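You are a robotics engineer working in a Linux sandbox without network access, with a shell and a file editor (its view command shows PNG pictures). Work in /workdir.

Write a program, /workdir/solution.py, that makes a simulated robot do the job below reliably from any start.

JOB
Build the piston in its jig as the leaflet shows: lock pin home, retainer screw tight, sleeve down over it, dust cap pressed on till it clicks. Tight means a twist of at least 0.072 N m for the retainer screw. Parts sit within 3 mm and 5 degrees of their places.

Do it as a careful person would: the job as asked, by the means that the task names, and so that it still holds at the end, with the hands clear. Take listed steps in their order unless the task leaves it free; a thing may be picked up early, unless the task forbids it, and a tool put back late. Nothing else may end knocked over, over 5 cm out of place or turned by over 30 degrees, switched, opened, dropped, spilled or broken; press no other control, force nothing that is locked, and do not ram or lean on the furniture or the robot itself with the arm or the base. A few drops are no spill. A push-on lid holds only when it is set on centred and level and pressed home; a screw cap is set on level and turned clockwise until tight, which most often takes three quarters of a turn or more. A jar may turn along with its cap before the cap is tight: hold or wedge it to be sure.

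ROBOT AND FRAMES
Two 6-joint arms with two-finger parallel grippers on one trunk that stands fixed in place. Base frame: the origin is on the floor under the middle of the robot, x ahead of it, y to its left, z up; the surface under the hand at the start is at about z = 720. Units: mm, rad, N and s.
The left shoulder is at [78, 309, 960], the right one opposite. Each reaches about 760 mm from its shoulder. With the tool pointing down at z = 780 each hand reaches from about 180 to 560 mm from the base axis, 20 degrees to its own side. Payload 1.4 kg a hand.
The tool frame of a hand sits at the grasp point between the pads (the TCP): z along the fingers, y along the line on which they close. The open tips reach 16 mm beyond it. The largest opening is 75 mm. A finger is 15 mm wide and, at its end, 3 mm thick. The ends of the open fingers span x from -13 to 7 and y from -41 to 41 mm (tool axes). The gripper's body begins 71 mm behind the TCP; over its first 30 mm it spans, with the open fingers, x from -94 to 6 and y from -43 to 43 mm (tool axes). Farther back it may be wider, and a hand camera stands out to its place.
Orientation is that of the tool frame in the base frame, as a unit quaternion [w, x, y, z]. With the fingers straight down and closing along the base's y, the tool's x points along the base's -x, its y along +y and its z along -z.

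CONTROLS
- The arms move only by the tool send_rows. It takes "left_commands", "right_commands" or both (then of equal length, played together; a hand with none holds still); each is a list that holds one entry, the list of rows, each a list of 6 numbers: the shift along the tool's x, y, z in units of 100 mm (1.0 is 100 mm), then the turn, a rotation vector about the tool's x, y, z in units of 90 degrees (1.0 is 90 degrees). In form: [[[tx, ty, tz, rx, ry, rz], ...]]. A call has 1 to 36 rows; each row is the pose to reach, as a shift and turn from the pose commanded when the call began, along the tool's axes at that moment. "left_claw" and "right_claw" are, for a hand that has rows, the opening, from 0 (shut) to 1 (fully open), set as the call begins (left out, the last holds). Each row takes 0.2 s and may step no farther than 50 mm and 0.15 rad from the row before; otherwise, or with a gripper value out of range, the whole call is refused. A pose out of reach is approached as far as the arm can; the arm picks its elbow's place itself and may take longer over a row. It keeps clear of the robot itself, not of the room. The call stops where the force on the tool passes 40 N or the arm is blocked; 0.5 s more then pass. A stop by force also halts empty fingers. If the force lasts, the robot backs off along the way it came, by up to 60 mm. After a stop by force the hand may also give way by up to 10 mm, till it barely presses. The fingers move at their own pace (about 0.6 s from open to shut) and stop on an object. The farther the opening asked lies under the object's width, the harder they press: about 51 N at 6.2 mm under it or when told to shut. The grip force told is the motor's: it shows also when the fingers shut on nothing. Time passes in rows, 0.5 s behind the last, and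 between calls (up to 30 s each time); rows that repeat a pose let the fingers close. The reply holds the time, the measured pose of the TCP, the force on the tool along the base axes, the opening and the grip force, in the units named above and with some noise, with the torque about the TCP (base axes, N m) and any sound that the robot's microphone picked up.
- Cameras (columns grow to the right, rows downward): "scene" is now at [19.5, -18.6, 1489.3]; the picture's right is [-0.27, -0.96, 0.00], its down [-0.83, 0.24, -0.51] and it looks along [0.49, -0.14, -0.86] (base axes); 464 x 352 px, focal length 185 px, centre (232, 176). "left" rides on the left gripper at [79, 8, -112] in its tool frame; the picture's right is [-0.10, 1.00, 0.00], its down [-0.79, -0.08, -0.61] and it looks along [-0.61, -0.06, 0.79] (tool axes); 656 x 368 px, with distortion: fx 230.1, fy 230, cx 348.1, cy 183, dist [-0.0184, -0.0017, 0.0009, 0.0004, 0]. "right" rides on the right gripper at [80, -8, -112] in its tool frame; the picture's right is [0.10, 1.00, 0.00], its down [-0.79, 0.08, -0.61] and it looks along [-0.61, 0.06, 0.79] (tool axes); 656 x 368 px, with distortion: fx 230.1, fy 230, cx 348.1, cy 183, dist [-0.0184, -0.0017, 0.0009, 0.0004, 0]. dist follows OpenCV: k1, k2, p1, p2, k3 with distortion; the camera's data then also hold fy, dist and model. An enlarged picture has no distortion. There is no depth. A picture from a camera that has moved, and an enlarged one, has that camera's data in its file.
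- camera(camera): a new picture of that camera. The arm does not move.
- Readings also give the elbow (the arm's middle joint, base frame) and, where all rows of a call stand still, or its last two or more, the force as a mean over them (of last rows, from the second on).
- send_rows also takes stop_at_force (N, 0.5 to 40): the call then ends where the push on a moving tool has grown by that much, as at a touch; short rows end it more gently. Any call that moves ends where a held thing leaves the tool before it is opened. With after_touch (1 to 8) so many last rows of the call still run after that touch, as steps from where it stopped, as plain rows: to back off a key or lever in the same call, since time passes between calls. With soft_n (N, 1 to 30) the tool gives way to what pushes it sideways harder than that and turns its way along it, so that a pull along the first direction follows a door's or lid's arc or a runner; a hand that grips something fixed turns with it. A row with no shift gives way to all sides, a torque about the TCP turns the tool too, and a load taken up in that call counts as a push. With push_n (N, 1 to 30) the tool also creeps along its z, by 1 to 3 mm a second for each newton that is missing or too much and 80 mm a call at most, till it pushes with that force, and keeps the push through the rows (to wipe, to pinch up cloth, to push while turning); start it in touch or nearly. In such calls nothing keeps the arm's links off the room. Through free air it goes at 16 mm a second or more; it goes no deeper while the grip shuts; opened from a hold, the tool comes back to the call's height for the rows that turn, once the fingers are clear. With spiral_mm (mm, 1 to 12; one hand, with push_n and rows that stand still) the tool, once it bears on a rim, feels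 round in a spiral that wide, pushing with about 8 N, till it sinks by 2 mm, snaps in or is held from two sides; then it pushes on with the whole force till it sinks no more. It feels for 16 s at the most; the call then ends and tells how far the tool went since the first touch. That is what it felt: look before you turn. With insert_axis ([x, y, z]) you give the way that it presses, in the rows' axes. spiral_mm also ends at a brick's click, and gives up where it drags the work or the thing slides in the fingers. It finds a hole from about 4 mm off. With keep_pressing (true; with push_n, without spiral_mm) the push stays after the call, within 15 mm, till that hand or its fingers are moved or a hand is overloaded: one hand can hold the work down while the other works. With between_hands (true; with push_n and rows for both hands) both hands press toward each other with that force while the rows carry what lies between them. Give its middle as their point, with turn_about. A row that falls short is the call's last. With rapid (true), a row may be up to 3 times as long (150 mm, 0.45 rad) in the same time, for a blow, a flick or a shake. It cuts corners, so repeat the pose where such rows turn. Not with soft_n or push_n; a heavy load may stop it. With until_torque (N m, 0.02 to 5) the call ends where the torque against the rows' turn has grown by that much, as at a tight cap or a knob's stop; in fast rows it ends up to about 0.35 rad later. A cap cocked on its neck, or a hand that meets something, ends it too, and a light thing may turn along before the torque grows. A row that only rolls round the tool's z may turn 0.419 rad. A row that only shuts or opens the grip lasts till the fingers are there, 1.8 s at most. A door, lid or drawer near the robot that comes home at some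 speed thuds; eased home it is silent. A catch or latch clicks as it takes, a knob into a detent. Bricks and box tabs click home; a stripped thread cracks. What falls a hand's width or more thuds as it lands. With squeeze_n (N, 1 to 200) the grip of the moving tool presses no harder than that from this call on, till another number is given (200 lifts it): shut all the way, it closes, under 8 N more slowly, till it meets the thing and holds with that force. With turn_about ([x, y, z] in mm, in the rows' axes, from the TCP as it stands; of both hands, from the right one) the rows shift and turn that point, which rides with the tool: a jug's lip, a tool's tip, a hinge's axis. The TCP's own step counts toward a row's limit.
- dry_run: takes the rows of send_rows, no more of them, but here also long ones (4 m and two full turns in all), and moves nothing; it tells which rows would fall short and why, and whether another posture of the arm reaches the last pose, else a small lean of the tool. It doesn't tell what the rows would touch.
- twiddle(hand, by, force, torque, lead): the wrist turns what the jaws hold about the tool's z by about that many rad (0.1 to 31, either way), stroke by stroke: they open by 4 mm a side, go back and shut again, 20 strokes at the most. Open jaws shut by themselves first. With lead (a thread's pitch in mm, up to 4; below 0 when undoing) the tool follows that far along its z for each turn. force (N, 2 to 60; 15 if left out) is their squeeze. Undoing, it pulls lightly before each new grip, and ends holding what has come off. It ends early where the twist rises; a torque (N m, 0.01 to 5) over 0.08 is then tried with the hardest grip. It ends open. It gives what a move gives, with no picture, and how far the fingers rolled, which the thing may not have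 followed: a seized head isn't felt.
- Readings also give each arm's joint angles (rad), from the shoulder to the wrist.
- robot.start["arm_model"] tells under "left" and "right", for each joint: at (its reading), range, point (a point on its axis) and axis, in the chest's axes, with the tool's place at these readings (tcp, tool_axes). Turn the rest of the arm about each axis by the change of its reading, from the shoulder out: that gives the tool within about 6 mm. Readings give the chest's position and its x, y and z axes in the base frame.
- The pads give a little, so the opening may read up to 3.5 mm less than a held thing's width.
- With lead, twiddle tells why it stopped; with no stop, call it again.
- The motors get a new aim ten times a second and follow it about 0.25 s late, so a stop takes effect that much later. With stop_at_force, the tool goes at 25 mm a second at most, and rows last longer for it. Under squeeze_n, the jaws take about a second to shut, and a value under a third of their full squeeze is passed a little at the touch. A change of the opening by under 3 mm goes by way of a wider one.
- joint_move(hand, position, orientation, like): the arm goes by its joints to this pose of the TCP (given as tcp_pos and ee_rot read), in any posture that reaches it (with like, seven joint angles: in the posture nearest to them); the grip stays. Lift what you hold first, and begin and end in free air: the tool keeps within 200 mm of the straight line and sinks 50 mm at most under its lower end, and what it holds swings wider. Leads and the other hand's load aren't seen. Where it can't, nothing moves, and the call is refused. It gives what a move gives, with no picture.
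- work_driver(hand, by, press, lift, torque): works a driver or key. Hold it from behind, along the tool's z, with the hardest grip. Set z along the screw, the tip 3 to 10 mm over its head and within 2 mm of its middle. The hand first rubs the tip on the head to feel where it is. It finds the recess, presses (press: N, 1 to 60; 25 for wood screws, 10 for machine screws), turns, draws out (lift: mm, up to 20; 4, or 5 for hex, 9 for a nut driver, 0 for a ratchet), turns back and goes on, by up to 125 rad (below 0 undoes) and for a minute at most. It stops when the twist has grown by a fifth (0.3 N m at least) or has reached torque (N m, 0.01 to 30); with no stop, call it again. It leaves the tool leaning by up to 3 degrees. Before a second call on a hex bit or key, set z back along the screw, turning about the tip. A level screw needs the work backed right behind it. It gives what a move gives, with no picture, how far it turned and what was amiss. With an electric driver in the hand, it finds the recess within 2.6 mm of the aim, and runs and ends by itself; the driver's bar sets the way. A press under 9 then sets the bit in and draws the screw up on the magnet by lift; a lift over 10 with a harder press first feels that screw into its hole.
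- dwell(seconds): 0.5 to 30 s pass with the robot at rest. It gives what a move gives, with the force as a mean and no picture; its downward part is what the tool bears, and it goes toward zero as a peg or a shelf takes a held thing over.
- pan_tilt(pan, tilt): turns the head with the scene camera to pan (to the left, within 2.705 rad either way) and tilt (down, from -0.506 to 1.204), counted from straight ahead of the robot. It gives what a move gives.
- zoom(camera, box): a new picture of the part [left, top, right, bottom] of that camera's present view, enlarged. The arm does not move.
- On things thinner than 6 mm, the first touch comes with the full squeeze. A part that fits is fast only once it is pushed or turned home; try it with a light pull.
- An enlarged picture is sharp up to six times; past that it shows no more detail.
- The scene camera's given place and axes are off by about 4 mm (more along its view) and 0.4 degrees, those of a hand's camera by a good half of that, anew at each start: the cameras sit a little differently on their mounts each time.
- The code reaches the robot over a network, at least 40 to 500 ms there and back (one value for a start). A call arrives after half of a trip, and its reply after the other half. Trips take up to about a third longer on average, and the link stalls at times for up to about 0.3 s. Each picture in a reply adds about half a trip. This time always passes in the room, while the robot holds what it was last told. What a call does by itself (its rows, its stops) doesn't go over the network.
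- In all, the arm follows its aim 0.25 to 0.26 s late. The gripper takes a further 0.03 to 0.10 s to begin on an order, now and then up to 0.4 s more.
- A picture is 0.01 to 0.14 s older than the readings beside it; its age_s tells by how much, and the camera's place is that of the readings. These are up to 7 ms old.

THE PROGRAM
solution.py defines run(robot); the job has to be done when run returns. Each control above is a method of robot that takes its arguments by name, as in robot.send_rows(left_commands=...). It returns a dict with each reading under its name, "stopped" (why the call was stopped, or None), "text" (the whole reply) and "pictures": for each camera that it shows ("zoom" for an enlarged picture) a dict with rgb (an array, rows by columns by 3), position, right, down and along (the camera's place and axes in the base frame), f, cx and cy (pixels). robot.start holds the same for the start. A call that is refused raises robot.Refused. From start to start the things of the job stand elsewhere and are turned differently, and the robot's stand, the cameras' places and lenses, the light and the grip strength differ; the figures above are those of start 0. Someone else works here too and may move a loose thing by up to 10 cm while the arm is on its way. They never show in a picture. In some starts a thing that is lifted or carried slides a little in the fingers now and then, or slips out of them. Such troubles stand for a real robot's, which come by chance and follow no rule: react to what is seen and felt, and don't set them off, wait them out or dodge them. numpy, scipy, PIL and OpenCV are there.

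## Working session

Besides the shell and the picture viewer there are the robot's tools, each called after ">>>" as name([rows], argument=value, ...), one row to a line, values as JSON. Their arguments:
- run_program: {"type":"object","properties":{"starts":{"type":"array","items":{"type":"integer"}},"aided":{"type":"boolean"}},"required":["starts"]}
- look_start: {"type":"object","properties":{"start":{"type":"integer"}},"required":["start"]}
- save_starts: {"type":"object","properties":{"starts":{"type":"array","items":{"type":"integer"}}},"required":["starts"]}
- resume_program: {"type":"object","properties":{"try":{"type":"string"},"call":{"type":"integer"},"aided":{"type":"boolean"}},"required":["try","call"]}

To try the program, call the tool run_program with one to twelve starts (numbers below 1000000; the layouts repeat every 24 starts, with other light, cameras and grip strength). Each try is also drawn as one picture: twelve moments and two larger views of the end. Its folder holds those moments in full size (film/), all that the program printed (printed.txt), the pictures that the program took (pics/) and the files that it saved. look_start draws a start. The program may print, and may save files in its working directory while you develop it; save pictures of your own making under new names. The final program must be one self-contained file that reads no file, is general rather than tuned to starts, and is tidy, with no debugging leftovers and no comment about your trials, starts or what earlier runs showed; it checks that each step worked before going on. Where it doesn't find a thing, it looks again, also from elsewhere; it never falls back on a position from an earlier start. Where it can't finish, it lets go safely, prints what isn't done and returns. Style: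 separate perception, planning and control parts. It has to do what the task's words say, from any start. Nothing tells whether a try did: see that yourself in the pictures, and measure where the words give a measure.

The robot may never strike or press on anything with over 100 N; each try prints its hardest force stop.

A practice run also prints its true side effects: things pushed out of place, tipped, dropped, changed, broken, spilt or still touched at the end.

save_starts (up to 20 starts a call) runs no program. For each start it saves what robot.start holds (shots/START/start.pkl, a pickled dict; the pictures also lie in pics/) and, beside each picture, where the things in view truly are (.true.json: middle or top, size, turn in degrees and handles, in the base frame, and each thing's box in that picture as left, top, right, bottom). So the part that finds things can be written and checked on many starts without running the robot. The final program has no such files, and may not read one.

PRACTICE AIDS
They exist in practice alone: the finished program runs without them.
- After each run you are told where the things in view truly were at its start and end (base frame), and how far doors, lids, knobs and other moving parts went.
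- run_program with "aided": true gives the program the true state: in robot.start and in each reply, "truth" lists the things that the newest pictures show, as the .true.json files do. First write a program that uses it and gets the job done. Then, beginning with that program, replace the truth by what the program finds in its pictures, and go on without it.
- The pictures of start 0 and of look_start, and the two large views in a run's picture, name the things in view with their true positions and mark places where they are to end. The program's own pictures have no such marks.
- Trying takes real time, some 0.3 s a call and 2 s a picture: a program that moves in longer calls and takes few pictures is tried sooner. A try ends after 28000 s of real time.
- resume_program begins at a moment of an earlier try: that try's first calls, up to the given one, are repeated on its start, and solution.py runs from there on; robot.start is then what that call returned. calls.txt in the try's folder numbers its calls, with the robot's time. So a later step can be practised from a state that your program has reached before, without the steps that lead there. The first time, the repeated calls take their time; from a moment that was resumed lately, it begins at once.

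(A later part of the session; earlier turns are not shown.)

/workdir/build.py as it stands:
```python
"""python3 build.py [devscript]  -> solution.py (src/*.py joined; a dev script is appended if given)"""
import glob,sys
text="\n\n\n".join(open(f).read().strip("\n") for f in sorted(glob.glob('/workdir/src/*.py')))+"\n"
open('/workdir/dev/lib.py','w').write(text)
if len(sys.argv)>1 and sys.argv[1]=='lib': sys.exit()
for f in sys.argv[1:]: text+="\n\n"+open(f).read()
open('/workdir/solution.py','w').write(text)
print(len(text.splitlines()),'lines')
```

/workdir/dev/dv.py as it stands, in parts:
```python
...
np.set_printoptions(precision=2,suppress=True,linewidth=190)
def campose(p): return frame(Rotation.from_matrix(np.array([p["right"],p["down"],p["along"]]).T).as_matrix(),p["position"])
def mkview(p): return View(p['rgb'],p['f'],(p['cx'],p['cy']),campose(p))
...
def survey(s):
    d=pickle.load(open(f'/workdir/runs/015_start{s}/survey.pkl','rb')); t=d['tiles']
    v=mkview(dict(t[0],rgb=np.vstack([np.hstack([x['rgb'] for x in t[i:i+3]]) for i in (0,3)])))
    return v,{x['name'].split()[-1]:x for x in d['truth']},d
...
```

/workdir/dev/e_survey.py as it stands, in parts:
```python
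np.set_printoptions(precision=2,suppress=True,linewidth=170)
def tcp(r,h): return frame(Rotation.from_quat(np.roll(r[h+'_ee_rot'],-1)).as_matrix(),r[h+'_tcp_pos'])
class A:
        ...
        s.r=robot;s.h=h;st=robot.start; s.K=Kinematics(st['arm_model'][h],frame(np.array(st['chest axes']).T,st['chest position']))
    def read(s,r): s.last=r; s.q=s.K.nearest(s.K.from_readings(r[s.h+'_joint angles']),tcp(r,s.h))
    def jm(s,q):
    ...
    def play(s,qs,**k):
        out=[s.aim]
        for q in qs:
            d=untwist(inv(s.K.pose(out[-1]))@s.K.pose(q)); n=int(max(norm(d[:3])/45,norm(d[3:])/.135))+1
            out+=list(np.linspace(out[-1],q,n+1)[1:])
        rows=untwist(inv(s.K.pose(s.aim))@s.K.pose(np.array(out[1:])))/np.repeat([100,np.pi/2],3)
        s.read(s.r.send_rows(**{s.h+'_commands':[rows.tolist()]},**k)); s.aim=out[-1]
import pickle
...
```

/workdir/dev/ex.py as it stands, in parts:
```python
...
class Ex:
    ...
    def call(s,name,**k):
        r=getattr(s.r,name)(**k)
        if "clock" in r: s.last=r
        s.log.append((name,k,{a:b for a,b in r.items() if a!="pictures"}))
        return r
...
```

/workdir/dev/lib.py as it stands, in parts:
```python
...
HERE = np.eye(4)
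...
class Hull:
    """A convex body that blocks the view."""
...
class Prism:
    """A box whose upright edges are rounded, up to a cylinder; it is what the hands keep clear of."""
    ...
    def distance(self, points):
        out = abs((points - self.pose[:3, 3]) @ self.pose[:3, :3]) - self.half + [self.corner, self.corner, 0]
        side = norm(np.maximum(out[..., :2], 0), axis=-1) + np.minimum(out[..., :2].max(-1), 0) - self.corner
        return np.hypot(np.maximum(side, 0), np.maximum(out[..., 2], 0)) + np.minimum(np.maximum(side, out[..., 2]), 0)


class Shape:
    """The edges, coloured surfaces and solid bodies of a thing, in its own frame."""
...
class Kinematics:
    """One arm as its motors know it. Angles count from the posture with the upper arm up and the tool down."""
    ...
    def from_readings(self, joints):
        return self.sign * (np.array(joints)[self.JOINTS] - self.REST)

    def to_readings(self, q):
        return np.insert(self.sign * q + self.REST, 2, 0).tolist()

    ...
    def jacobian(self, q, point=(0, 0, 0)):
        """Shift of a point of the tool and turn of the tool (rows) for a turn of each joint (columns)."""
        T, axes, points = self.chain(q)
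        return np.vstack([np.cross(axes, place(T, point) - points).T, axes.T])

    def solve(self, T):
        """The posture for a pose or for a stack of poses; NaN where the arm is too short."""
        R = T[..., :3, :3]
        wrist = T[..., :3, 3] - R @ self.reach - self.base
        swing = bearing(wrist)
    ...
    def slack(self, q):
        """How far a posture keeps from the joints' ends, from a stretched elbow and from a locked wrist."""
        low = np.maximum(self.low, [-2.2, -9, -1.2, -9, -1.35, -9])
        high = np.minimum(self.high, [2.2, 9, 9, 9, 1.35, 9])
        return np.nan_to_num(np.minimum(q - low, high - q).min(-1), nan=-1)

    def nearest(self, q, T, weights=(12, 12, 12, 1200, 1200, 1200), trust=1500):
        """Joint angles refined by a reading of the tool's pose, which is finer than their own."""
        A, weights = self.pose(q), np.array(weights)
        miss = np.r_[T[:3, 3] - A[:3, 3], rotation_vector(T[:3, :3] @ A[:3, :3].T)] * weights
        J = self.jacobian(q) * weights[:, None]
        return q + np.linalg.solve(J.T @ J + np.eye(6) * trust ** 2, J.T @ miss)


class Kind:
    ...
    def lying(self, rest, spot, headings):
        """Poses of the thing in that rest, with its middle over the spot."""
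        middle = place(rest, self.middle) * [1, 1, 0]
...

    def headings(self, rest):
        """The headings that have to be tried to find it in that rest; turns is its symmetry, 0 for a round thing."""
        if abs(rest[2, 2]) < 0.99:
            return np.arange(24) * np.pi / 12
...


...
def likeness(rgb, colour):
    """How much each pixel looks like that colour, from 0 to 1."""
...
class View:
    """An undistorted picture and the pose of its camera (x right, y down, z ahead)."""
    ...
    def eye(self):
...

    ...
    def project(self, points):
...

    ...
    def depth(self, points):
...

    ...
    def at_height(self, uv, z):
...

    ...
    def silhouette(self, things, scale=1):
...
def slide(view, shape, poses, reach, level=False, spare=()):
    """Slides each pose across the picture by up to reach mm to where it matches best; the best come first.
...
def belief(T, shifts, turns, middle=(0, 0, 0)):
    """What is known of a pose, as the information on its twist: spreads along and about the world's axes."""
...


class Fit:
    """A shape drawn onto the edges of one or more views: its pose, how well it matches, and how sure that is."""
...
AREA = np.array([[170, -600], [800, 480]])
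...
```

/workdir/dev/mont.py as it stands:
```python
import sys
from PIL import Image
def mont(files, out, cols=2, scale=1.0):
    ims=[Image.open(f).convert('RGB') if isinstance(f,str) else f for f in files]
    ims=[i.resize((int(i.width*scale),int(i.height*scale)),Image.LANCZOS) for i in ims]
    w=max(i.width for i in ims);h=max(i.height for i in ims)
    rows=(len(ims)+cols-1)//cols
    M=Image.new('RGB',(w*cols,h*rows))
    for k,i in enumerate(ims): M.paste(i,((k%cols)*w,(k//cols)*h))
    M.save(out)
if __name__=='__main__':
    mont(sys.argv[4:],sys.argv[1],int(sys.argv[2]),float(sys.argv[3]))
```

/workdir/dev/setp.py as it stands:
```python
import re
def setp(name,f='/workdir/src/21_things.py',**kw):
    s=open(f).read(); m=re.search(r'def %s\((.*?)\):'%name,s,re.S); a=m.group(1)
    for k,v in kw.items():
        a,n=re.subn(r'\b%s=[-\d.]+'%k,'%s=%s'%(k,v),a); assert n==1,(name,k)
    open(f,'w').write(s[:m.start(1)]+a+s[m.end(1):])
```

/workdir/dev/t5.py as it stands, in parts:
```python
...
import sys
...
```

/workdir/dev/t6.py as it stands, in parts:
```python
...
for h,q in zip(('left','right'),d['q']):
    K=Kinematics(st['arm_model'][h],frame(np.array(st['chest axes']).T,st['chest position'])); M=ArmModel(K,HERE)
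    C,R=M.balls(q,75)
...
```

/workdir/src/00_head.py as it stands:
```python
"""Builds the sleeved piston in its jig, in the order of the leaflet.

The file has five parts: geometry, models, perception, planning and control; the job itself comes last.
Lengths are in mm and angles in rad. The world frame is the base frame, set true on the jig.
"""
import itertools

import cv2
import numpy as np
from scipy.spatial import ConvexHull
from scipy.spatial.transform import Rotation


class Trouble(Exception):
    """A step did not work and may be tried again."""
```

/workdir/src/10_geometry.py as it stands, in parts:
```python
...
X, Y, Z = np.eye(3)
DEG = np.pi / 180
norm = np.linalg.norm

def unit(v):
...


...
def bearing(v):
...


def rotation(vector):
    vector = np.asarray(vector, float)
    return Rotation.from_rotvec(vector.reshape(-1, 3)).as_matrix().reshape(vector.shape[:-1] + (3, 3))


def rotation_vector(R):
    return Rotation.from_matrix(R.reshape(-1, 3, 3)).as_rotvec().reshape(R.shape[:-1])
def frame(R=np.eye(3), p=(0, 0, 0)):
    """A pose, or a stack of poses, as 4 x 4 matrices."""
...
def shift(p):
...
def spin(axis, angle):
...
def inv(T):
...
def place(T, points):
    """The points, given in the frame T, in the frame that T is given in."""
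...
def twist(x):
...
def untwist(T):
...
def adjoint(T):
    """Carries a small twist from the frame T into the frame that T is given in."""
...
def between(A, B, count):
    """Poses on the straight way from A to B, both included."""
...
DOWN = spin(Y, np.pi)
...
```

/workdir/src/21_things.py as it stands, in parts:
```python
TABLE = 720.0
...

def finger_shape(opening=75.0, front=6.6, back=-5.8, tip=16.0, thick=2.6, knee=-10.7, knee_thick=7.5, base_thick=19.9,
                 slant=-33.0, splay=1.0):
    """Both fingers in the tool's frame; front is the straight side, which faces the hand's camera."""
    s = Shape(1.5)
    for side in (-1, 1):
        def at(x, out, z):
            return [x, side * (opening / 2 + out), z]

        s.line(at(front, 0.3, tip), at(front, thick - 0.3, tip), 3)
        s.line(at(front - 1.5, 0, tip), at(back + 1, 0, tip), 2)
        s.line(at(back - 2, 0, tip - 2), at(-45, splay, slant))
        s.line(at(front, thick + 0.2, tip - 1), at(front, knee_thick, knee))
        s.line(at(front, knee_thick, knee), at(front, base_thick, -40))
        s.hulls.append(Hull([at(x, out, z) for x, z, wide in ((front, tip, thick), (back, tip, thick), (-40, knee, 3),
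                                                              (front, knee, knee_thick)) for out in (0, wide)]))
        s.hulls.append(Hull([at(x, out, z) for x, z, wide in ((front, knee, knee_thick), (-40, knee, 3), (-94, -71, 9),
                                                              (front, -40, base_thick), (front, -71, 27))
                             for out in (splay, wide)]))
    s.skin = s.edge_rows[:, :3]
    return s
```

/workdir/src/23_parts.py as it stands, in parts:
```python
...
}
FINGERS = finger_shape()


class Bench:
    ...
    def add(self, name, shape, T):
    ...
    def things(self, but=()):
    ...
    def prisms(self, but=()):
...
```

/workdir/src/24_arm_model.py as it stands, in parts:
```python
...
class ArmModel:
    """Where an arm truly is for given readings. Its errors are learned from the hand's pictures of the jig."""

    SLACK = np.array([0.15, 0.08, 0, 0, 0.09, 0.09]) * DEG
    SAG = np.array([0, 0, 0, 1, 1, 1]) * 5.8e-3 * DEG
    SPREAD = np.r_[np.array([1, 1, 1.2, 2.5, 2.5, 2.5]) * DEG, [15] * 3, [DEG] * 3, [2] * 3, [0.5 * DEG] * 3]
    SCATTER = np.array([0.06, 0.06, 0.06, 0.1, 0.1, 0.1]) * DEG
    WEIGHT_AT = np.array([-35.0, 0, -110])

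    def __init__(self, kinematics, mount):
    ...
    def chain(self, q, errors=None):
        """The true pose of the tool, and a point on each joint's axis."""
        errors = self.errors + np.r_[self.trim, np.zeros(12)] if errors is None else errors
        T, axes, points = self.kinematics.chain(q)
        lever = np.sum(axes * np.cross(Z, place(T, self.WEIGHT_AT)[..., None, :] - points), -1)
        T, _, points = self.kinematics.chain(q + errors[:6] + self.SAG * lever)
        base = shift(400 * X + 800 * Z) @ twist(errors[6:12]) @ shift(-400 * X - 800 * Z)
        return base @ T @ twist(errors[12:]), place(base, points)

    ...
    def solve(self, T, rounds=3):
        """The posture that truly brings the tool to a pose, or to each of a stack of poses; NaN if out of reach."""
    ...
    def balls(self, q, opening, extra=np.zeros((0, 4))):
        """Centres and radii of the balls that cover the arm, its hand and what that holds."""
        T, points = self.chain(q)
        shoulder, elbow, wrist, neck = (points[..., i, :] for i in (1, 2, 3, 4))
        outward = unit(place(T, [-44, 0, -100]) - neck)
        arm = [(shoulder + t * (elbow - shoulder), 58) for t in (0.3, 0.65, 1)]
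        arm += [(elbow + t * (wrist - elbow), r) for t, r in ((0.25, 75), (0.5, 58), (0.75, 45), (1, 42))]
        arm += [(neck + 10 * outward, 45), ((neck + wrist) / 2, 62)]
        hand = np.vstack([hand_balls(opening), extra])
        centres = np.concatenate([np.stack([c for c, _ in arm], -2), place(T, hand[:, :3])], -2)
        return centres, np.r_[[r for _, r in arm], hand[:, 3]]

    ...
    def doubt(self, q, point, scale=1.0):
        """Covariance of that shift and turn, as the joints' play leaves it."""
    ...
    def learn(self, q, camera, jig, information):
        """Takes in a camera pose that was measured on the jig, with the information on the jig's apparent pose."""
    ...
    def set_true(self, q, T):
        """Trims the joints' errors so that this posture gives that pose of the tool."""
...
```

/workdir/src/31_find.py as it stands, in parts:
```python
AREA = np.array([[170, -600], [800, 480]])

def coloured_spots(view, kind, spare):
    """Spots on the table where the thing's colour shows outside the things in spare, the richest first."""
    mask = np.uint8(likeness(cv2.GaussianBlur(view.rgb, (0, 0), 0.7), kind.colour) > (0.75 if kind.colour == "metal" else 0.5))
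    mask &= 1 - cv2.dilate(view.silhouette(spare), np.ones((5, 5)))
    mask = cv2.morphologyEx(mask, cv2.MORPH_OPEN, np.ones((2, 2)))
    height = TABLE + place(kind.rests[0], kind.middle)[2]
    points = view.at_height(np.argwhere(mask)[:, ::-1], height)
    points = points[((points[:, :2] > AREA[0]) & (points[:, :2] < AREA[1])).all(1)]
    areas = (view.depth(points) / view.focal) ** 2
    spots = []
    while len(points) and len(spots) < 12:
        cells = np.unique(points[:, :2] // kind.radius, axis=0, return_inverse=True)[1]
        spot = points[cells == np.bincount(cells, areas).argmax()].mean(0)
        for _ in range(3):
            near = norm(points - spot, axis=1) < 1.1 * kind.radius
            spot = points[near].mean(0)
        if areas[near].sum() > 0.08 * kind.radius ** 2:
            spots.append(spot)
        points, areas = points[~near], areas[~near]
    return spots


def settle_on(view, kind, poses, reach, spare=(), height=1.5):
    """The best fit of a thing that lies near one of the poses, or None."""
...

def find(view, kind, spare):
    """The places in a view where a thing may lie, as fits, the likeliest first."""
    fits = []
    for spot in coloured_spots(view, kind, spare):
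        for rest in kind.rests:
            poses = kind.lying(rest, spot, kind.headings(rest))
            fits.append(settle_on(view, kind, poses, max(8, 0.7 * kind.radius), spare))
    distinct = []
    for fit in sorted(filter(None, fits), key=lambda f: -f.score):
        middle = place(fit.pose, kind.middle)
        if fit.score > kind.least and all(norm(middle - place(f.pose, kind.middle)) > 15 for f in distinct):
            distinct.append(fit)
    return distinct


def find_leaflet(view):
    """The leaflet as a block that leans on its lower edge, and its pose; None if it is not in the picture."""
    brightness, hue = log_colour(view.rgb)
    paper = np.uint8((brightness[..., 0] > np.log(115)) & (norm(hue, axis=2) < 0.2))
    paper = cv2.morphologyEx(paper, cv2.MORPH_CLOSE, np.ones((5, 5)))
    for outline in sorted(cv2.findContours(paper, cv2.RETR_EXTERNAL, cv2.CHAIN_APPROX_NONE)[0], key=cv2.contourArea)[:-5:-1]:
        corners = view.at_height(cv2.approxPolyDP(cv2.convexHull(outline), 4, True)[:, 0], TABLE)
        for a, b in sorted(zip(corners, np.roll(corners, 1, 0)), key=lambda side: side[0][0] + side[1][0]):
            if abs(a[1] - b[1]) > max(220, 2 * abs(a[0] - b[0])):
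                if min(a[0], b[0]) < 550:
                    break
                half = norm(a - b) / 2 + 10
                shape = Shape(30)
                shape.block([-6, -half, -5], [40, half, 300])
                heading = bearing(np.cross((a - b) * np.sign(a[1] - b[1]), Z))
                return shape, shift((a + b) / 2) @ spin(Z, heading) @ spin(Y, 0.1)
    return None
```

View /tmp/a.png

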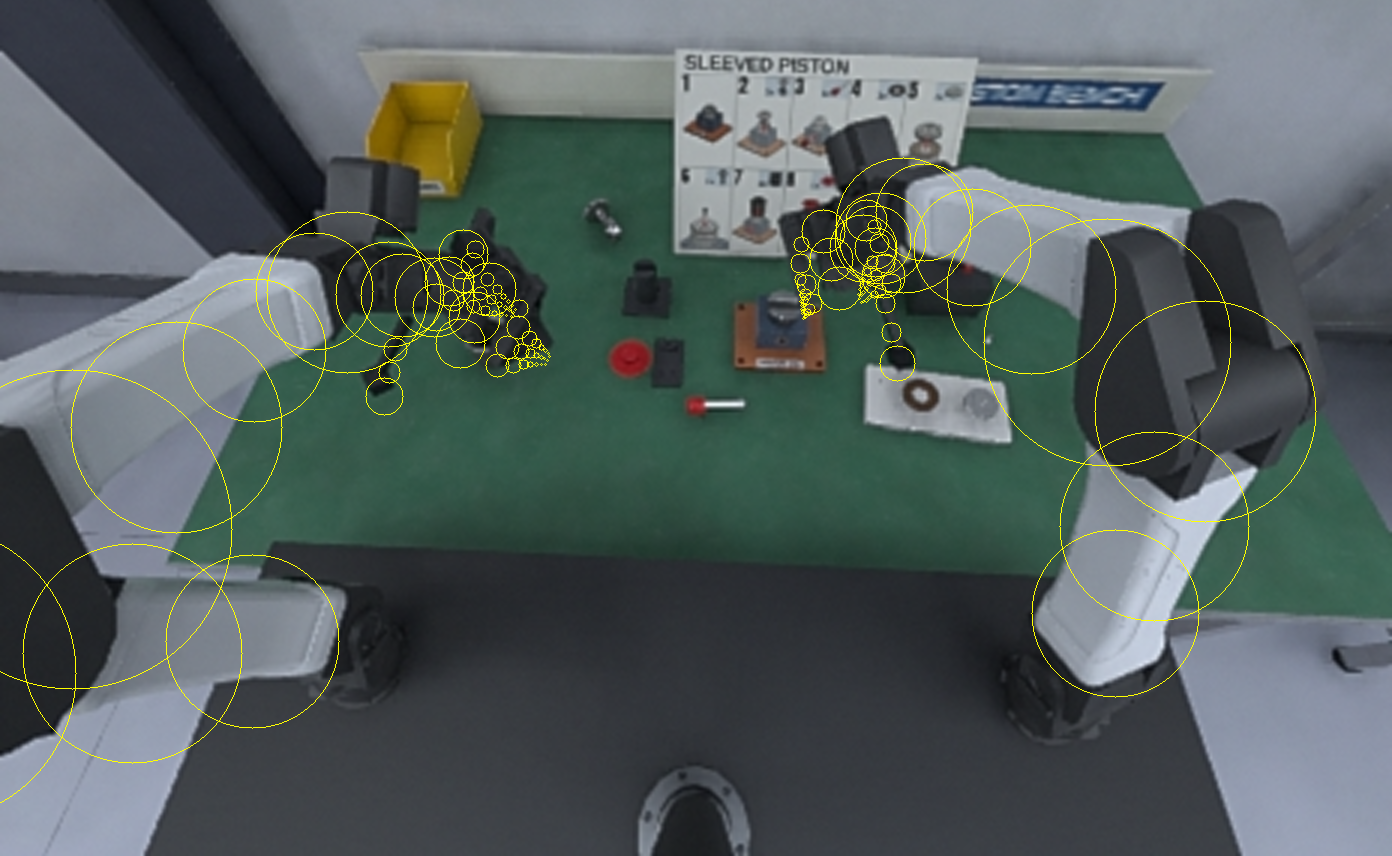

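```bash
cd /workdir; python3 - <<'E'
import re
p='src/24_arm_model.py'; s=open(p).read()
s=s.replace('''        """The true pose of the tool, and a point on each joint's axis."""''','''        """The true pose of the tool, and each joint's axis and a point on it."""''')
s=s.replace('''        T, _, points = self.kinematics.chain(q + errors[:6] + self.SAG * lever)''','''        T, axes, points = self.kinematics.chain(q + errors[:6] + self.SAG * lever)''')
s=s.replace("return base @ T @ twist(errors[12:]), place(base, points)","return base @ T @ twist(errors[12:]), axes, place(base, points)")
a=s.index("        T, points = self.chain(q)\n"); b=s.index("        hand = np.vstack([hand_balls")
s=s[:a]+'''        T, axes, points = self.chain(q)
        shoulder, elbow, wrist, neck = (points[..., i, :] for i in (1, 2, 3, 4))
        bend = elbow + 60 * unit(np.cross(wrist - elbow, axes[..., 2, :]))
        arm = [(shoulder + t * (elbow - shoulder), 58) for t in (0.3, 0.65, 1)]
        arm += [(bend + t * (wrist - bend), r) for t, r in ((0.15, 60), (0.4, 45), (0.6, 42), (0.8, 42), (1, 45))]
        arm += [(neck, 45), (neck + 55 * axes[..., 4, :], 48)]
'''+s[b:]
open(p,'w').write(s)

p='src/10_geometry.py'; s=open(p).read()
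s=s.replace('''    vector = np.asarray(vector, float)
    return Rotation.from_rotvec(vector.reshape(-1, 3)).as_matrix().reshape(vector.shape[:-1] + (3, 3))
''','''    vector = np.asarray(vector, float)
    angle = norm(vector, axis=-1)[..., None, None]
    K = (unit(vector) @ CROSS).reshape(vector.shape[:-1] + (3, 3))
    return np.eye(3) + np.sin(angle) * K + (1 - np.cos(angle)) * K @ K
''')
s=s.replace("DEG = np.pi / 180\n","CROSS = np.array([np.cross(np.eye(3), axis).ravel() for axis in (X, Y, Z)])\nDEG = np.pi / 180\n")
open(p,'w').write(s)

p='src/21_things.py'; s=open(p).read()
a=s.index("def finger_shape")
s=s[:a]+'''@functools.lru_cache(None)
def hand_shape(opening):
    """The fingers and the gripper's body in the tool's frame; the fingers' straight side faces the hand's camera."""
    s = Shape(1.5)
    front, back, tip, knee = 6.6, -5.8, 16.0, -10.7
    for side in (-1, 1):
        def at(x, out, z):
            return [x, side * (opening / 2 + out), z]

        s.line(at(front, 0.3, tip), at(front, 2.3, tip), 3)
        s.line(at(front - 1.5, 0, tip), at(back + 1, 0, tip), 2)
        s.line(at(back - 2, 0, tip - 2), at(-45, 1, -33))
        s.line(at(front, 2.8, tip - 1), at(front, 7.5, knee))
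        s.line(at(front, 7.5, knee), at(front, 19.9, -40))
        end = ((front, tip, 2.6), (back, tip, 2.6), (-28, knee, 3), (front, knee, 7.5))
        root = ((front, knee, 7.5), (-28, knee, 3), (-80, -71, 9), (front, -40, 19.9), (front, -71, 27))
        s.hulls.append(Hull([at(x, out, z) for x, z, wide in end for out in (0, wide)]))
        s.hulls.append(Hull([at(x, out, z) for x, z, wide in root for out in (1, wide)]))
    s.hulls.append(Hull(list(itertools.product((-94, 6), (-43, 43), (-71, -101)))))
    s.skin = s.edge_rows[:, :3]
    return s
'''
open(p,'w').write(s)
p='src/23_parts.py'; s=open(p).read()
s=s.replace("FINGERS = finger_shape()\n","")
open(p,'w').write(s)
p='src/00_head.py'; s=open(p).read()
s=s.replace("import itertools\n","import functools\nimport itertools\n").replace("from scipy.spatial import","from scipy.sparse.csgraph import dijkstra\nfrom scipy.spatial import")
open(p,'w').write(s)
E
cat > src/50_arm.py <<'E'
# ======================================================================================================
# Control
# ======================================================================================================

OPEN = 75.0


def camera_pose(picture):
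    axes = np.transpose([picture[key] for key in ("right", "down", "along")])
    return frame(Rotation.from_matrix(axes).as_matrix(), picture["position"])


class Arm:
    """An arm and its gripper. It keeps track of what was commanded, and allows for the joints' friction and droop."""

    BAND = np.array([0.22, 1.3, 0.7, 0.75, 0.65, 0.7]) * DEG
    RUN_UP = np.array([0.55, 0.7, 0.7, 1.0, 1.0, 1.0]) * DEG
    JITTER = np.array([0.07, 0.13, 0.13, 0.17, 0.17, 0.08]) * DEG
    STIFFNESS = np.array([80, 80, 80, 5, 5, 5]) * 1e3

    def __init__(self, robot, side):
        start = robot.start
        self.robot, self.side = robot, side
        chest = frame(np.transpose(start["chest axes"]), start["chest position"])
        self.kinematics = Kinematics(start["arm_model"][side], chest)
        self.lens = {key: start["pictures"][side][key] for key in ("f", "cx", "cy")}
        self.lens["size"] = np.array(start["pictures"][side]["rgb"].shape[1::-1])
        self.droop, self.play = np.zeros(6), np.zeros(6)
        self.aim = None
        self.load, self.grip = None, None
        self.model = ArmModel(self.kinematics, inv(self.read(start)) @ camera_pose(start["pictures"][side]))

    def read(self, reply):
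        """Takes in the readings of a reply; gives the tool's pose as read."""
        w, *xyz = reply[self.side + "_ee_rot"]
        T = frame(Rotation.from_quat([*xyz, w]).as_matrix(), reply[self.side + "_tcp_pos"])
        self.q = self.kinematics.nearest(self.kinematics.from_readings(reply[self.side + "_joint angles"]), T)
        self.width = reply[self.side + "_gripper_width"]
        self.force = np.array(reply[self.side + "_force"])
        self.text = reply.get("text", "")
        return T

    @property
    def posture(self):
        """The joints' angles behind the play of their gears."""
        return self.q - self.play

    @property
    def tool(self):
        return self.model.tool(self.posture)

    @property
    def camera(self):
        return self.tool @ self.model.mount

    def jump(self, q):
        """Goes to a posture by the robot's own joint move, which also makes the command known again."""
        T = self.kinematics.pose(q + self.droop)
        x, y, z, w = Rotation.from_matrix(T[:3, :3]).as_quat()
        before = self.q
        self.read(self.robot.joint_move(hand=self.side, position=T[:3, 3].tolist(), orientation=[w, x, y, z],
                                        like=self.kinematics.to_readings(q + self.droop)))
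        self.aim = q + self.droop
        self.play = np.clip(self.play + self.q - before, -self.model.SLACK, self.model.SLACK)

    def send(self, aims, opening=None, **options):
        """Commands the postures, one a row. Raises Trouble if the robot stops the call."""
        rows = [self.aim]
        for aim in aims:
            step = untwist(inv(self.kinematics.pose(rows[-1])) @ self.kinematics.pose(aim))
            rows += list(np.linspace(rows[-1], aim, int(max(norm(step[:3]) / 46, norm(step[3:]) / 0.135)) + 2)[1:])
        if opening is not None:
            options[self.side + "_claw"] = float(np.clip(opening / OPEN, 0, 1))
        for chunk in np.array_split(np.array(rows[1:]), (len(rows) + 34) // 36):
            steps = untwist(inv(self.kinematics.pose(self.aim)) @ self.kinematics.pose(chunk))
            commands = [(steps / np.repeat([100, np.pi / 2], 3)).tolist()]
            reply = self.robot.send_rows(**{self.side + "_commands": commands}, **options)
            q = self.q
            for self.aim in chunk:
                moved = np.clip(q, self.aim - self.droop - self.BAND, self.aim - self.droop + self.BAND)
                q, self.play = moved, np.clip(self.play + moved - q, -self.model.SLACK, self.model.SLACK)
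            self.read(reply)
            if reply["stopped"]:
                self.jump(self.q)
                raise Trouble(f"the {self.side} arm was stopped: {reply['stopped']}")

    def aim_for(self, q, ways):
        """The command under which joints that come along these ways end at q; a way of 0 leaves a joint stuck."""
        return q + self.droop + ways * (self.BAND + self.model.SLACK) + (ways == 0) * self.play

    def note_droop(self, goal, moved, gain):
        self.droop = self.droop + gain * moved * (goal - self.posture)
        strain = self.aim - self.q
        self.droop = np.clip(self.droop, strain - 1.5 * self.BAND, strain + 1.5 * self.BAND)

    def follow(self, postures, speed=200.0, free=True, **options):
        """Moves through the postures at about that speed (mm/s), easing in and out. free: it touches nothing."""
        path = np.vstack([self.posture, postures])
        legs = np.diff(path, axis=0)
        lengths = norm(legs * LEVERS, axis=1) + 1e-6
        along = np.r_[0, np.cumsum(lengths)]
        t = np.linspace(0, 1, int(along[-1] / (0.2 * speed) * 1.25) + 4)[1:]
        stations = along[-1] * (t - 0.1 * np.sin(2 * np.pi * t))
        leg = np.minimum(np.searchsorted(along, stations) - 1, len(legs) - 1)
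        rows = path[leg] + legs[leg] * ((stations - along[leg]) / lengths[leg])[:, None]
        ways = np.sign(legs) * (abs(legs) * len(legs) > 0.6 * self.JITTER + 0.1 * DEG)
        self.send(self.aim_for(rows, ways[leg]), **options)
        if free:
            self.note_droop(path[-1], (abs(legs[-1]) * len(legs) > self.RUN_UP) * (ways[-1] != 0), 0.6)

    def line(self, T, speed=60.0, free=True, **options):
        """Moves the tool straight to a pose."""
        start = self.tool
        postures = self.model.solve(between(start, T, int(norm(T[:3, 3] - start[:3, 3]) / 15) + 1)[1:])
        if np.isnan(postures).any():
            raise Trouble(f"the {self.side} arm cannot reach that far")
        self.follow(postures, speed, free, **options)

    def nudge(self, steps, ways):
        """Sets single joints anew: each backs off and creeps along its way to its goal, while the others stick."""
        ways = ways * (steps != 0)
        goal = self.posture + steps
        back = ways * np.maximum(self.RUN_UP + 2 * self.model.SLACK, ways * steps)
        aims = [self.aim_for(goal - back, -ways)] * 2 + list(self.aim_for(np.linspace(goal - back, goal, 7), ways))
        self.send(aims)
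        self.note_droop(goal, ways != 0, 0.5)

    def home_in(self, T, point, tolerance, way=-Z, lead=None, tries=10):
        """Brings a point of the tool to where the pose T has it, but for what the joint lead can still do.

        The joints back off against way. Gives the distance that is left.
        """
        for attempt in range(tries + 1):
            now = self.tool
            J = self.kinematics.jacobian(self.posture, point)
            miss = np.r_[place(T, point) - place(now, point), rotation_vector(T[:3, :3] @ now[:3, :3].T)]
            weights = np.diag(np.repeat([1.0, 0.25 / DEG], 3))
            if lead is not None:
                weights[:3, :3] -= np.outer(unit(J[:3, lead]), unit(J[:3, lead]))
            ways = np.where(abs(way @ unit(J[:3].T).T) > 0.25, np.sign(way @ J[:3]), 1)
            J, miss = weights @ J, weights @ miss
            if norm(miss[:3]) < tolerance * (1 + 0.06 * attempt) and norm(miss[3:]) < 0.4 or attempt == tries:
                return norm(miss[:3])
            self.nudge(best_steps(J, miss, self.JITTER, [j for j in range(6) if j != lead]), ways)

    def turn_joint(self, joint, step, rows=6):
        """Turns one joint alone, which carries the tool along a known arc."""
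        steps = np.eye(6)[joint] * step
        self.send(self.aim_for(np.linspace(self.posture, self.posture + steps, rows), np.sign(steps)))

    def relax(self, **options):
        """Takes the strain out of the joints where they stand."""
        self.send(np.linspace(self.aim, self.q + self.droop, 4)[1:], **options)

    def press(self, q, point, force, rows=8, hold=2):
        """Leans on what a point of the tool touches in the posture q, with that force and no other."""
        torque = force @ self.kinematics.jacobian(q, point)[:3]
        aim = q + self.droop + torque / self.STIFFNESS + self.BAND * np.tanh(torque / self.STIFFNESS / self.BAND)
        self.send(list(np.linspace(self.aim, aim, rows + 1)[1:]) + [aim] * hold)

    def set_jaws(self, opening, **options):
        self.send([self.q + self.droop], opening, **options)


def best_steps(J, miss, jitter, joints):
    """The turns of at most four joints that are expected to leave the least of a miss."""
    best, least = None, np.inf
    for count in (1, 2, 3, 4):
        for chosen in map(list, itertools.combinations(joints, count)):
            steps = np.zeros(6)
            steps[chosen] = np.linalg.lstsq(J[:, chosen], miss, rcond=None)[0]
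            left = np.sum((miss - J @ steps) ** 2) + np.sum((J * jitter)[:, chosen] ** 2)
            if left < least:
                best, least = steps, left
    return best
E
cat > src/40_planner.py <<'E'
# ======================================================================================================
# Planning
# ======================================================================================================

LEVERS = np.array([500, 500, 400, 280, 280, 170])
ROOM = [Prism(shift([0, 0, 700]), [165, 450, 200]), Prism(shift([0, 0, 1200]), [60, 60, 400], 60),
        Prism(shift([900, 0, 900]), [100, 900, 400])]
FAR = 60.0


class Planner:
    """Finds postures and ways that keep the arms clear of the things, of the room and of each other."""

    def __init__(self, bench, arms):
        self.bench, self.arms = bench, arms
        self.random = np.random.default_rng(0)

    def other(self, arm):
        return next(a for a in self.arms if a is not arm)

    def load_balls(self, arm):
        if arm.load is None:
            return np.zeros((0, 4))
        skin = place(arm.grip, self.bench.shapes[arm.load].skin)
        return np.c_[skin, np.ones(len(skin))][::1 + len(skin) // 60]

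    def clearance(self, arm, q, opening=None, extra=None, but=(), alone=False):
        """For each posture, the least distance of arm, hand and load from all but the things in but (up to FAR)."""
        q = np.atleast_2d(q)
        least = np.full(len(q), -FAR)
        ok = self.within_range(arm, q)
        if ok.any():
            centres, radii = arm.model.balls(q[ok], arm.width if opening is None else opening,
                                             self.load_balls(arm) if extra is None else extra)
            gaps = np.minimum(centres[..., 2] - TABLE - radii, FAR)
            radii = np.broadcast_to(radii, gaps.shape)
            squares = (centres ** 2).sum(-1)
            for prism in self.bench.prisms(but) + ROOM:
                middle = prism.pose[:3, 3]
                near = squares - 2 * centres @ middle + middle @ middle < (norm(prism.half) + radii + gaps) ** 2
                near[:, :3] = False
                if near.any():
                    gaps[near] = np.minimum(gaps[near], prism.distance(centres[near]) - radii[near])
            least[ok] = gaps.min(1)
            if not alone:
                other = self.other(arm)
                spots, sizes = other.model.balls(other.posture, other.width, self.load_balls(other))
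                apart = np.sqrt(abs(squares[..., None] - 2 * centres @ spots.T + (spots ** 2).sum(1)))
                least[ok] = np.minimum(least[ok], (apart - sizes - radii[..., None]).min((1, 2)) - 10)
        return least

    @staticmethod
    def within_range(arm, q, slack=0.04):
        return arm.kinematics.slack(q) > slack

    def route(self, arm, goal, margin=25.0):
        """Postures that lead to the goal; close to both ends the margin shrinks to what is there."""
        ends = np.array([arm.posture, goal])
        poses, room = arm.model.tool(ends), self.clearance(arm, ends)
        nodes = np.vstack([ends, self.stopovers(arm, poses, margin)])
        lengths = norm((nodes[:, None] - nodes) * LEVERS, axis=2) + 30
        checked = set()
        for _ in range(150):
            total, previous = dijkstra(lengths, indices=0, return_predecessors=True)
            if total[1] > 1e6:
                break
            stops = [1]
            while stops[0]:
                stops.insert(0, previous[stops[0]])
            for a, b in zip(stops, stops[1:]):
                if (a, b) not in checked:
                    q = np.linspace(nodes[a], nodes[b], int(lengths[a, b] / 14) + 2)
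                    away = norm(arm.model.tool(q)[:, None, :3, 3] - poses[:, :3, 3], axis=2)
                    if (self.clearance(arm, q) < np.minimum(margin, (room - 1.5 + 0.25 * away).min(1))).any():
                        lengths[a, b] = lengths[b, a] = 1e7
                        break
                    checked.add((a, b))
            else:
                return nodes[stops[1:]]
        if margin > 15:
            return self.route(arm, goal, 14.0)
        raise Trouble(f"no free way for the {arm.side} arm")

    def stopovers(self, arm, ends, margin):
        """Free postures above and behind both ends of a way, and scattered between them."""
        random, count = self.random, 150
        inward = unit((arm.kinematics.base - ends[:, :3, 3]) * [1, 1, 0])
        near = [shift(up * Z + back * inward[i]) @ ends[i] for i in (0, 1) for up, back in
                ((30, 0), (60, 0), (110, 0), (180, 0), (40, 40), (90, 60), (160, 90), (0, 60), (30, 130))]
        near += [T @ shift(-back * Z) for T in ends for back in (40, 90)]
        poses = between(ends[0], ends[1], count - 1)
        poses[:, :3, :3] = rotation(np.outer(random.normal(0, 0.4, count), Z)) @ poses[:, :3, :3]
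        poses[:, :3, 3] += random.normal(0, 90, (count, 3)) + 60 * Z + 70 * inward.mean(0)
        q = arm.model.solve(np.vstack([near, poses]), 1)
        needed = np.r_[np.full(len(near), min(margin, 8)), np.full(count, margin + 5)]
        return q[self.clearance(arm, q) > needed][:70]

    def viewpoints(self, arm, target, distances, margin=25.0, lift=(12, 26), but=(), count=1500):
        """Free postures, and their cameras' places, from which the hand's camera sees a target past its fingers."""
        random = self.random
        wrist = random.uniform([-1.5, -1.0, -1.9], [0.3, 1.0, 1.9], (count, 3))
        R = spin(Z, bearing(target - arm.kinematics.base)) @ spin(Y, wrist[:, 0]) @ spin(X, wrist[:, 1]) @ spin(Z, wrist[:, 2]) @ DOWN
        aside, up = random.uniform(-0.3, 0.3, count), random.uniform(*lift, count) * DEG
        seen_at = unit(np.c_[aside, -np.tan(up), np.ones(count)]) * random.uniform(*distances, (count, 1))
        q = arm.model.solve(shift(target) @ R @ shift(-place(arm.model.mount, seen_at)), 1)
        q = q[self.within_range(arm, q, 0.1)]
        q = q[self.clearance(arm, q) > margin]
        eyes = (arm.model.tool(q) @ arm.model.mount)[:, :3, 3]
        clear = self.in_sight(arm, eyes, target, but)
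        return q[clear], eyes[clear]

    def in_sight(self, arm, eyes, target, but=(), beam=6.0):
        """From which of the eyes neither a thing nor the other arm stands before the target."""
        ways = unit(eyes - target)
        lines = target + ways[:, None] * np.arange(12, 150, 8)[:, None]
        clear = np.ones(len(eyes), bool)
        for prism in self.bench.prisms(but):
            clear &= prism.distance(lines).min(1) > 2
        other = self.other(arm)
        spots, sizes = other.model.balls(other.posture, other.width)
        along = np.clip(ways @ (spots - target).T, 0, norm(eyes - target, axis=1)[:, None])
        gaps = norm(target + along[..., None] * ways[:, None] - spots, axis=2) - sizes
        return clear & ((gaps > np.minimum(beam, 0.2 * along)) | (along < 4)).all(1)
E
cat > src/32_eyes.py <<'E'
class Eyes:
    """Takes the pictures and turns them into views of the bench."""

    def __init__(self, robot, bench, arms):
        self.robot, self.bench, self.arms = robot, bench, arms
        self.head = None

    def screens(self):
        """All that can stand in a camera's way."""
        hands = [(hand_shape(round(arm.width)), arm.tool) for arm in self.arms]
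        loads = [(self.bench.shapes[arm.load], arm.tool @ arm.grip) for arm in self.arms if arm.load]
        return self.bench.things() + hands + loads

    def zoom(self, camera, box):
        return self.robot.zoom(camera=camera, box=[int(round(b)) for b in box])["pictures"]["zoom"]

    def face_bench(self):
        self.robot.pan_tilt(pan=0.0, tilt=1.0)
        picture = self.robot.camera(camera="scene")["pictures"]["scene"]
        self.head = View(picture["rgb"], picture["f"], (picture["cx"], picture["cy"]), camera_pose(picture))

    def overview(self, columns):
        """The bench as the head sees it, put together from enlarged pictures."""
        corners = [[x, y, TABLE] for x in AREA[:, 0] for y in AREA[:, 1]] + [[AREA[1, 0] - 120, 0, TABLE + 200]]
        uv = self.head.project(np.array(corners))
        left, top = np.maximum(uv.min(0), 0).astype(int)
        right, bottom = np.minimum(uv.max(0), self.head.size)
        width = int((right - left) / columns / 29) * 29
        height = width * 22 // 29
        left = int((left + right - columns * width) / 2)
        tiles = [[self.zoom("scene", [u, v, u + width, v + height]) for u in left + width * np.arange(columns)]
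                 for v in np.arange(top, bottom - 0.2 * height, height)]
        first = tiles[0][0]
        rgb = np.vstack([np.hstack([tile["rgb"] for tile in row]) for row in tiles])
        return View(rgb, first["f"], (first["cx"], first["cy"]), self.head.pose)

    def look(self, arm, centre, radius):
        """An enlarged view of a ball from a hand's camera."""
        pose, lens = arm.camera, arm.lens
        local = place(inv(pose), centre)
        if local[2] < 0.3 * norm(local):
            raise Trouble(f"the {arm.side} camera does not face what it should see")
        middle = np.array([lens["cx"], lens["cy"]]) + lens["f"] * local[:2] / local[2]
        half = lens["size"] * np.clip(lens["f"] * radius * norm(local) / local[2] ** 2 / lens["size"][1], 1 / 12, 0.5)
        middle = np.clip(middle, half, lens["size"] - half)
        picture = self.zoom(arm.side, np.r_[middle - half, middle + half])
        view = View(picture["rgb"], picture["f"], (picture["cx"], picture["cy"]), pose)
        view.screens = self.screens()
        return view

    def fit_mount(self, arm):
        """Finds where the camera sits on the hand from its picture of the open fingers."""
        fingers, mount = hand_shape(round(arm.width)), arm.model.mount
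        view = self.look(arm, place(arm.tool, [0, 0, 4]), 36)
        view.pose, view.screens = mount, []
        fits = [Fit([view], fingers, T, belief(T, 2, 0.004, mount[:3, 3])) for T in slide(view, fingers, HERE[None], 7)]
        if fits and fits[0].edges > 0.3:
            arm.model.mount = inv(fits[0].pose) @ mount
        return bool(fits) and fits[0].edges > 0.3

    def sight_jig(self, arm, reach):
        """Teaches the arm's model with one picture of the jig, which may show up to reach mm off its place."""
        shape, jig = self.bench.shapes["jig"], self.bench.poses["jig"]
        view = self.look(arm, place(jig, 35 * Z), 72 + reach)
        turned = shift(jig[:3, 3]) @ spin(view.pose[:3, 2], np.array([0, -1, 1]) * reach * 0.1 * DEG) @ frame(jig[:3, :3])
        fits = [Fit([view], shape, T, belief(T, 15, 0.1), (12, 10, 8, 6, 4, 3, 2, 2))
                for T in slide(view, shape, turned, reach)[:2]]
        fit = max(fits, key=lambda f: f.score, default=None)
        if fit is None or fit.edges < 0.42:
            return False
        arm.model.learn(arm.posture, jig @ inv(fit.pose) @ view.pose, jig, fit.information)
        return True

    def register(self, arm, view):
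        """Sets a view, and the arm that took it, true on the jig."""
        shape, jig = self.bench.shapes["jig"], self.bench.poses["jig"]
        turn = adjoint(frame(jig[:3, :3].T))
        prior = np.linalg.inv(turn @ arm.model.doubt(arm.posture, jig[:3, 3], 3) @ turn.T)
        fits = [Fit([view], shape, jig, prior)]
        if fits[0].edges < 0.55:
            fits += [Fit([view], shape, T, prior, anchor=jig) for T in slide(view, shape, jig[None], 14)]
        fit = max(fits, key=lambda f: f.edges)
        if fit.edges < 0.35:
            raise Trouble(f"the {arm.side} camera does not make out the jig")
        view.pose = jig @ inv(fit.pose) @ view.pose
        arm.model.set_true(arm.posture, view.pose @ inv(arm.model.mount))
        view.screens = self.screens()
        return fit
E
python3 build.py lib; cd dev; python3 -c "
from dv import *
v=np.random.rand(5,3); print(abs(rotation(v)-Rotation.from_rotvec(v).as_matrix()).max(), rotation(np.zeros(3)))"
```

```text
2.220446049250313e-16 [[1. 0. 0.]
 [0. 1. 0.]
 [0. 0. 1.]]
```

```bash
cd /workdir; python3 - <<'E'
p='src/31_find.py'; s=open(p).read()
s=s.replace("AREA = np.array([[170, -600], [800, 480]])","AREA = np.array([[190, -560], [770, 450]])")
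a=s.index("def find(view"); b=s.index("def find_leaflet")
s=s[:a]+'''def stands_free(view, shape, T):
    """The share of a thing's surroundings in the picture that is bare mat or a known thing."""
    own = view.silhouette([(shape, T)])
    around = cv2.dilate(own, np.ones((15, 15))) > cv2.dilate(own, np.ones((7, 7)))
    known = cv2.dilate(view.silhouette(view.screens), np.ones((7, 7)))[around]
    return np.mean((likeness(view.rgb[around], "mat") > 0.3) | (known > 0)) if around.any() else 0


def find(view, kind, spare, rests=None):
    """The places in a view where a thing may lie, as fits, the likeliest first."""
    fits = []
    for spot in coloured_spots(view, kind, spare):
        for rest in rests or kind.rests:
            fit = settle_on(view, kind, kind.lying(rest, spot, kind.headings(rest)), max(8, 0.7 * kind.radius), spare)
            if fit:
                fit.score *= min(1, 0.1 + 1.2 * stands_free(view, kind.shape, fit.pose))
                fits.append(fit)
        if fits and max(f.score for f in fits) > 0.58 and kind.radius > 20:
            break
    distinct = []
    for fit in sorted(fits, key=lambda f: -f.score):
        middle = place(fit.pose, kind.middle)
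        if fit.score > kind.least and all(norm(middle - place(f.pose, kind.middle)) > 15 for f in distinct):
            distinct.append(fit)
    return distinct


'''+s[b:]
s=s.replace('''    mask = cv2.morphologyEx(mask, cv2.MORPH_OPEN, np.ones((2, 2)))
''','''    mask = cv2.morphologyEx(mask, cv2.MORPH_OPEN, np.ones((2, 2)))
    _, labels, sizes, centres = cv2.connectedComponentsWithStats(mask)
    across = np.maximum(sizes[:, 2], sizes[:, 3]) * view.depth(view.at_height(centres, TABLE)) / view.focal
    mask &= (across < 2 * kind.radius + 90)[labels]
''')
open(p,'w').write(s)
E
python3 build.py lib; cd dev; sed -i "s/^ORDER=.*/ORDER=['jig','stand','driver','board','fork','rest','cap','sleeve','pin','seal','retainer','rod','screw']/" t5.py; (python3 t5.py 0 1 2 3 4 5 > /tmp/o1.txt 2>&1 &  python3 t5.py 6 7 8 9 10 11 > /tmp/o2.txt 2>&1; wait); cat /tmp/o1.txt /tmp/o2.txt | sed 's/\. / /g; s/\.\]/]/g'
```

```text
0 10.3s True jig [0.63] | stand [0.75] | driver [0.49] | board [0.5] err [ 7 -7 -7] | fork [0.74] | rest [0.73] | cap [0.69] err [ 4 -2 -1] | sleeve [0.65] err [ 5 -1  0] | pin [0.4] err [ 1 -4  0] | seal [0.62] err [ 8 -7  0] | retainer NONE | rod [0.51] err [ 6 -4  0] | screw [0.76, 0.52, 0.48] err [ 6 -4 -1]
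1 10.5s True jig [0.6] | stand [0.73] | driver [0.29] | board [0.69] err [ 4  1 -7] | fork [0.69] | rest [0.73] | cap [0.67] err [ 4 -0 -2] | sleeve [0.69] err [ 4 -1 -0] | pin [0.66] err [4 1 0] | seal [0.52] err [5 1 0] | retainer NONE | rod [0.63] err [ 5 -0 -0] | screw [0.67]
2 12.4s True jig [0.59] | stand [0.74] | driver [0.45] | board [0.64] err [ 5 -3 -6] | fork [0.55] | rest [0.7] | cap [0.62] err [ 7 -2 -1] | sleeve [0.62] err [10 -2  0] | pin [0.71] err [ 9 -4  0] | seal [0.47] err [ 6 -3  0] | retainer NONE | rod [0.5] err [ 9 -4  0] | screw [0.64, 0.55, 0.54] err [ 6 -3 -1]
3 9.7s True jig [0.55] | stand [0.73] | driver NONE | board [0.68] err [-2 -2 -6] | fork [0.69] err [ 1 -0 -1] | rest [0.63] | cap [0.64] err [-0 -1 -1] | sleeve [0.3] err [-0 -0  0] | pin [0.4] err [-1 -3  1] | seal [0.49] err [-2 -2  0] | retainer [0.34] err [-25 268 -21] | rod [0.56, 0.34] err [-2 -1  0] | screw [0.56, 0.44] err [-2 -1 -1]
4 11.0s True jig [0.58] | stand [0.74] | driver [0.31] | board [0.61] err [ 9  0 -6] | fork [0.7] | rest [0.62] | cap [0.63] err [11  1 -1] | sleeve [0.6] err [11  2  0] | pin [0.44] err [12  0  0] | seal [0.47] err [10 -1  0] | retainer NONE | rod [0.52, 0.46, 0.28] err [14  2  0] | screw [0.61] err [10 -2 -1]
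5 10.0s True jig [0.59] | stand [0.72] | driver [0.47] | board [0.66] err [-4 -1 -7] | fork [0.7] | rest [0.65] | cap [0.66] err [-3 -0 -1] | sleeve [0.64] err [-2 -0  0] | pin [0.53] err [-1 -1 -2] | seal [0.5] err [-4 -1  0] | retainer NONE | rod [0.55] err [-3 -1  0] | screw [0.64, 0.52, 0.49] err [-3 -0 -1]
6 13.4s True jig [0.57] | stand [0.71] | driver [0.48] | board [0.61] err [ 6 -3 -7] | fork [0.7] | rest [0.69] | cap [0.65] err [ 9 -4 -1] | sleeve [0.69] err [ 8 -4 -0] | pin [0.38] err [ 8 -2  0] | seal [0.46] err [ 7 -3  0] | retainer NONE | rod [0.39, 0.21] err [ 7 -5  0] | screw [0.7, 0.51, 0.49]
7 10.6s True jig [0.57] | stand [0.71] | driver [0.42] | board [0.6] err [-1 12 -7] | fork [0.72] | rest [0.73] | cap [0.66] err [-1  9 -2] | sleeve [0.74] err [-1 10 -0] | pin [0.63] err [-1 10  0] | seal [0.53] err [-1 10  0] | retainer NONE | rod [0.53] err [-1 10  0] | screw [0.72, 0.38] err [-2 10 -1]
8 9.2s True jig [0.58] | stand [0.76] | driver [0.45] | board [0.58] err [ 9 -1 -6] | fork [0.74] | rest [0.71] | cap [0.67] err [ 6  1 -1] | sleeve [0.62] err [9 1 0] | pin [0.49] err [8 2 0] | seal [0.57] err [ 8 -2  0] | retainer NONE | rod [0.58] err [8 1 0] | screw [0.71, 0.61, 0.56]
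9 11.7s True jig [0.62] | stand [0.77] | driver [0.45] | board [0.75] err [ 9 -3 -7] | fork [0.73] | rest [0.72] | cap [0.68] err [ 9 -3 -1] | sleeve [0.68] err [10 -3 -0] | pin [0.55] err [10 -3  0] | seal [0.55] err [ 9 -3  0] | retainer NONE | rod [0.36] err [10 -4  0] | screw [0.7, 0.51, 0.5] err [ 9 -4 -1]
10 8.4s True jig [0.72] | stand [0.74] | driver [0.48] | board [0.66] err [ 8 -0 -6] | fork [0.69] err [10 -0 -1] | rest [0.67] | cap [0.66] err [ 9  1 -1] | sleeve [0.66] err [ 7 -1 -0] | pin [0.4] err [11 -0  0] | seal [0.56] err [ 8 -1  0] | retainer NONE | rod [0.37] err [7 2 0] | screw [0.7]
11 9.7s True jig [0.52] | stand [0.76] | driver NONE | board [0.51] err [10 -3 -7] | fork [0.73] | rest [0.72] | cap [0.61] err [ 8  0 -1] | sleeve [0.55] err [10  1  0] | pin [0.51] err [11 -2  1] | seal [0.5] err [10 -4  0] | retainer NONE | rod [0.6] err [10  1  0] | screw [0.7, 0.4, 0.37] err [ 9 -3 -1]
```

```bash
cd /workdir; python3 - <<'E'
p='src/31_find.py'; s=open(p).read()
s=s.replace('''    _, labels, sizes, centres = cv2.connectedComponentsWithStats(mask)
    across = np.maximum(sizes[:, 2], sizes[:, 3]) * view.depth(view.at_height(centres, TABLE)) / view.focal
    mask &= (across < 2 * kind.radius + 90)[labels]
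''','''    if kind.colour == "metal":
        _, labels, sizes, centres = cv2.connectedComponentsWithStats(mask)
        across = np.maximum(sizes[:, 2], sizes[:, 3]) * view.depth(view.at_height(centres, TABLE)) / view.focal
        mask &= (across < 2 * kind.radius + 90)[labels]
''')
open(p,'w').write(s)
E
python3 build.py lib; cd dev; python3 t5.py 3 11 | sed 's/\. / /g; s/\.\]/]/g'; python3 - <<'E'
from dv import *
for s in range(12):
    v,t,d=survey(s); B=shift(t['board']['centre'])@spin(Z,t['board']['yaw']*DEG)
    print(s,place(inv(B),t['seal']['centre']),place(inv(B),t['retainer']['centre']),t['board']['yaw'])
E
```

```text
3 9.2s True jig [0.55] | stand [0.73] | driver NONE | board [0.68] err [-2 -2 -6] | fork [0.69] err [ 1 -0 -1] | rest [0.63] | cap [0.64] err [-0 -1 -1] | sleeve [0.3] err [-0 -0  0] | pin [0.4] err [-1 -3  1] | seal [0.49] err [-2 -2  0] | retainer [0.49, 0.38, 0.35] err [-2 -2 -0] | rod [0.56] err [-2 -1  0] | screw [0.56, 0.44] err [-2 -1 -1]
11 10.3s True jig [0.52] | stand [0.76] | driver NONE | board [0.51] err [10 -3 -7] | fork [0.73] | rest [0.72] | cap [0.61] err [ 8  0 -1] | sleeve [0.55] err [10  1  0] | pin [0.51] err [11 -2  1] | seal [0.5] err [10 -4  0] | retainer [0.53, 0.32, 0.31] err [ 9 -5 -0] | rod [0.6] err [10  1  0] | screw [0.7, 0.4, 0.37] err [ 9 -3 -1]
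0 [-25.24  -0.3   12.  ] [54.92  0.11 12.  ] -57.0
1 [-24.7   -0.16  12.  ] [55.36 -0.9  12.  ] -69.0
2 [-24.19  -0.11  12.  ] [55.57 -0.25 12.  ] -120.0
3 [-24.18   0.37  12.  ] [55.58  0.27 12.  ] -82.0
4 [-25.18  -0.07  12.  ] [54.33  0.63 12.  ] -97.0
5 [-25.08  -0.22  12.  ] [55.15 -0.6  12.  ] -67.0
6 [-25.07  -0.69  12.  ] [55.08  0.12 12.  ] -87.0
7 [-25.94   0.25  12.  ] [54.12 -0.48 12.  ] -117.0
8 [-25.95   0.74  12.  ] [54.57  0.21 12.  ] -104.0
9 [-25.24   0.3   12.  ] [54.92 -0.11 12.  ] -123.0
10 [-25.3    0.19  12.  ] [55.02 -1.05 12.  ] -108.0
11 [-25.81   0.21  12.  ] [54.41  0.03 12.  ] -54.0
```

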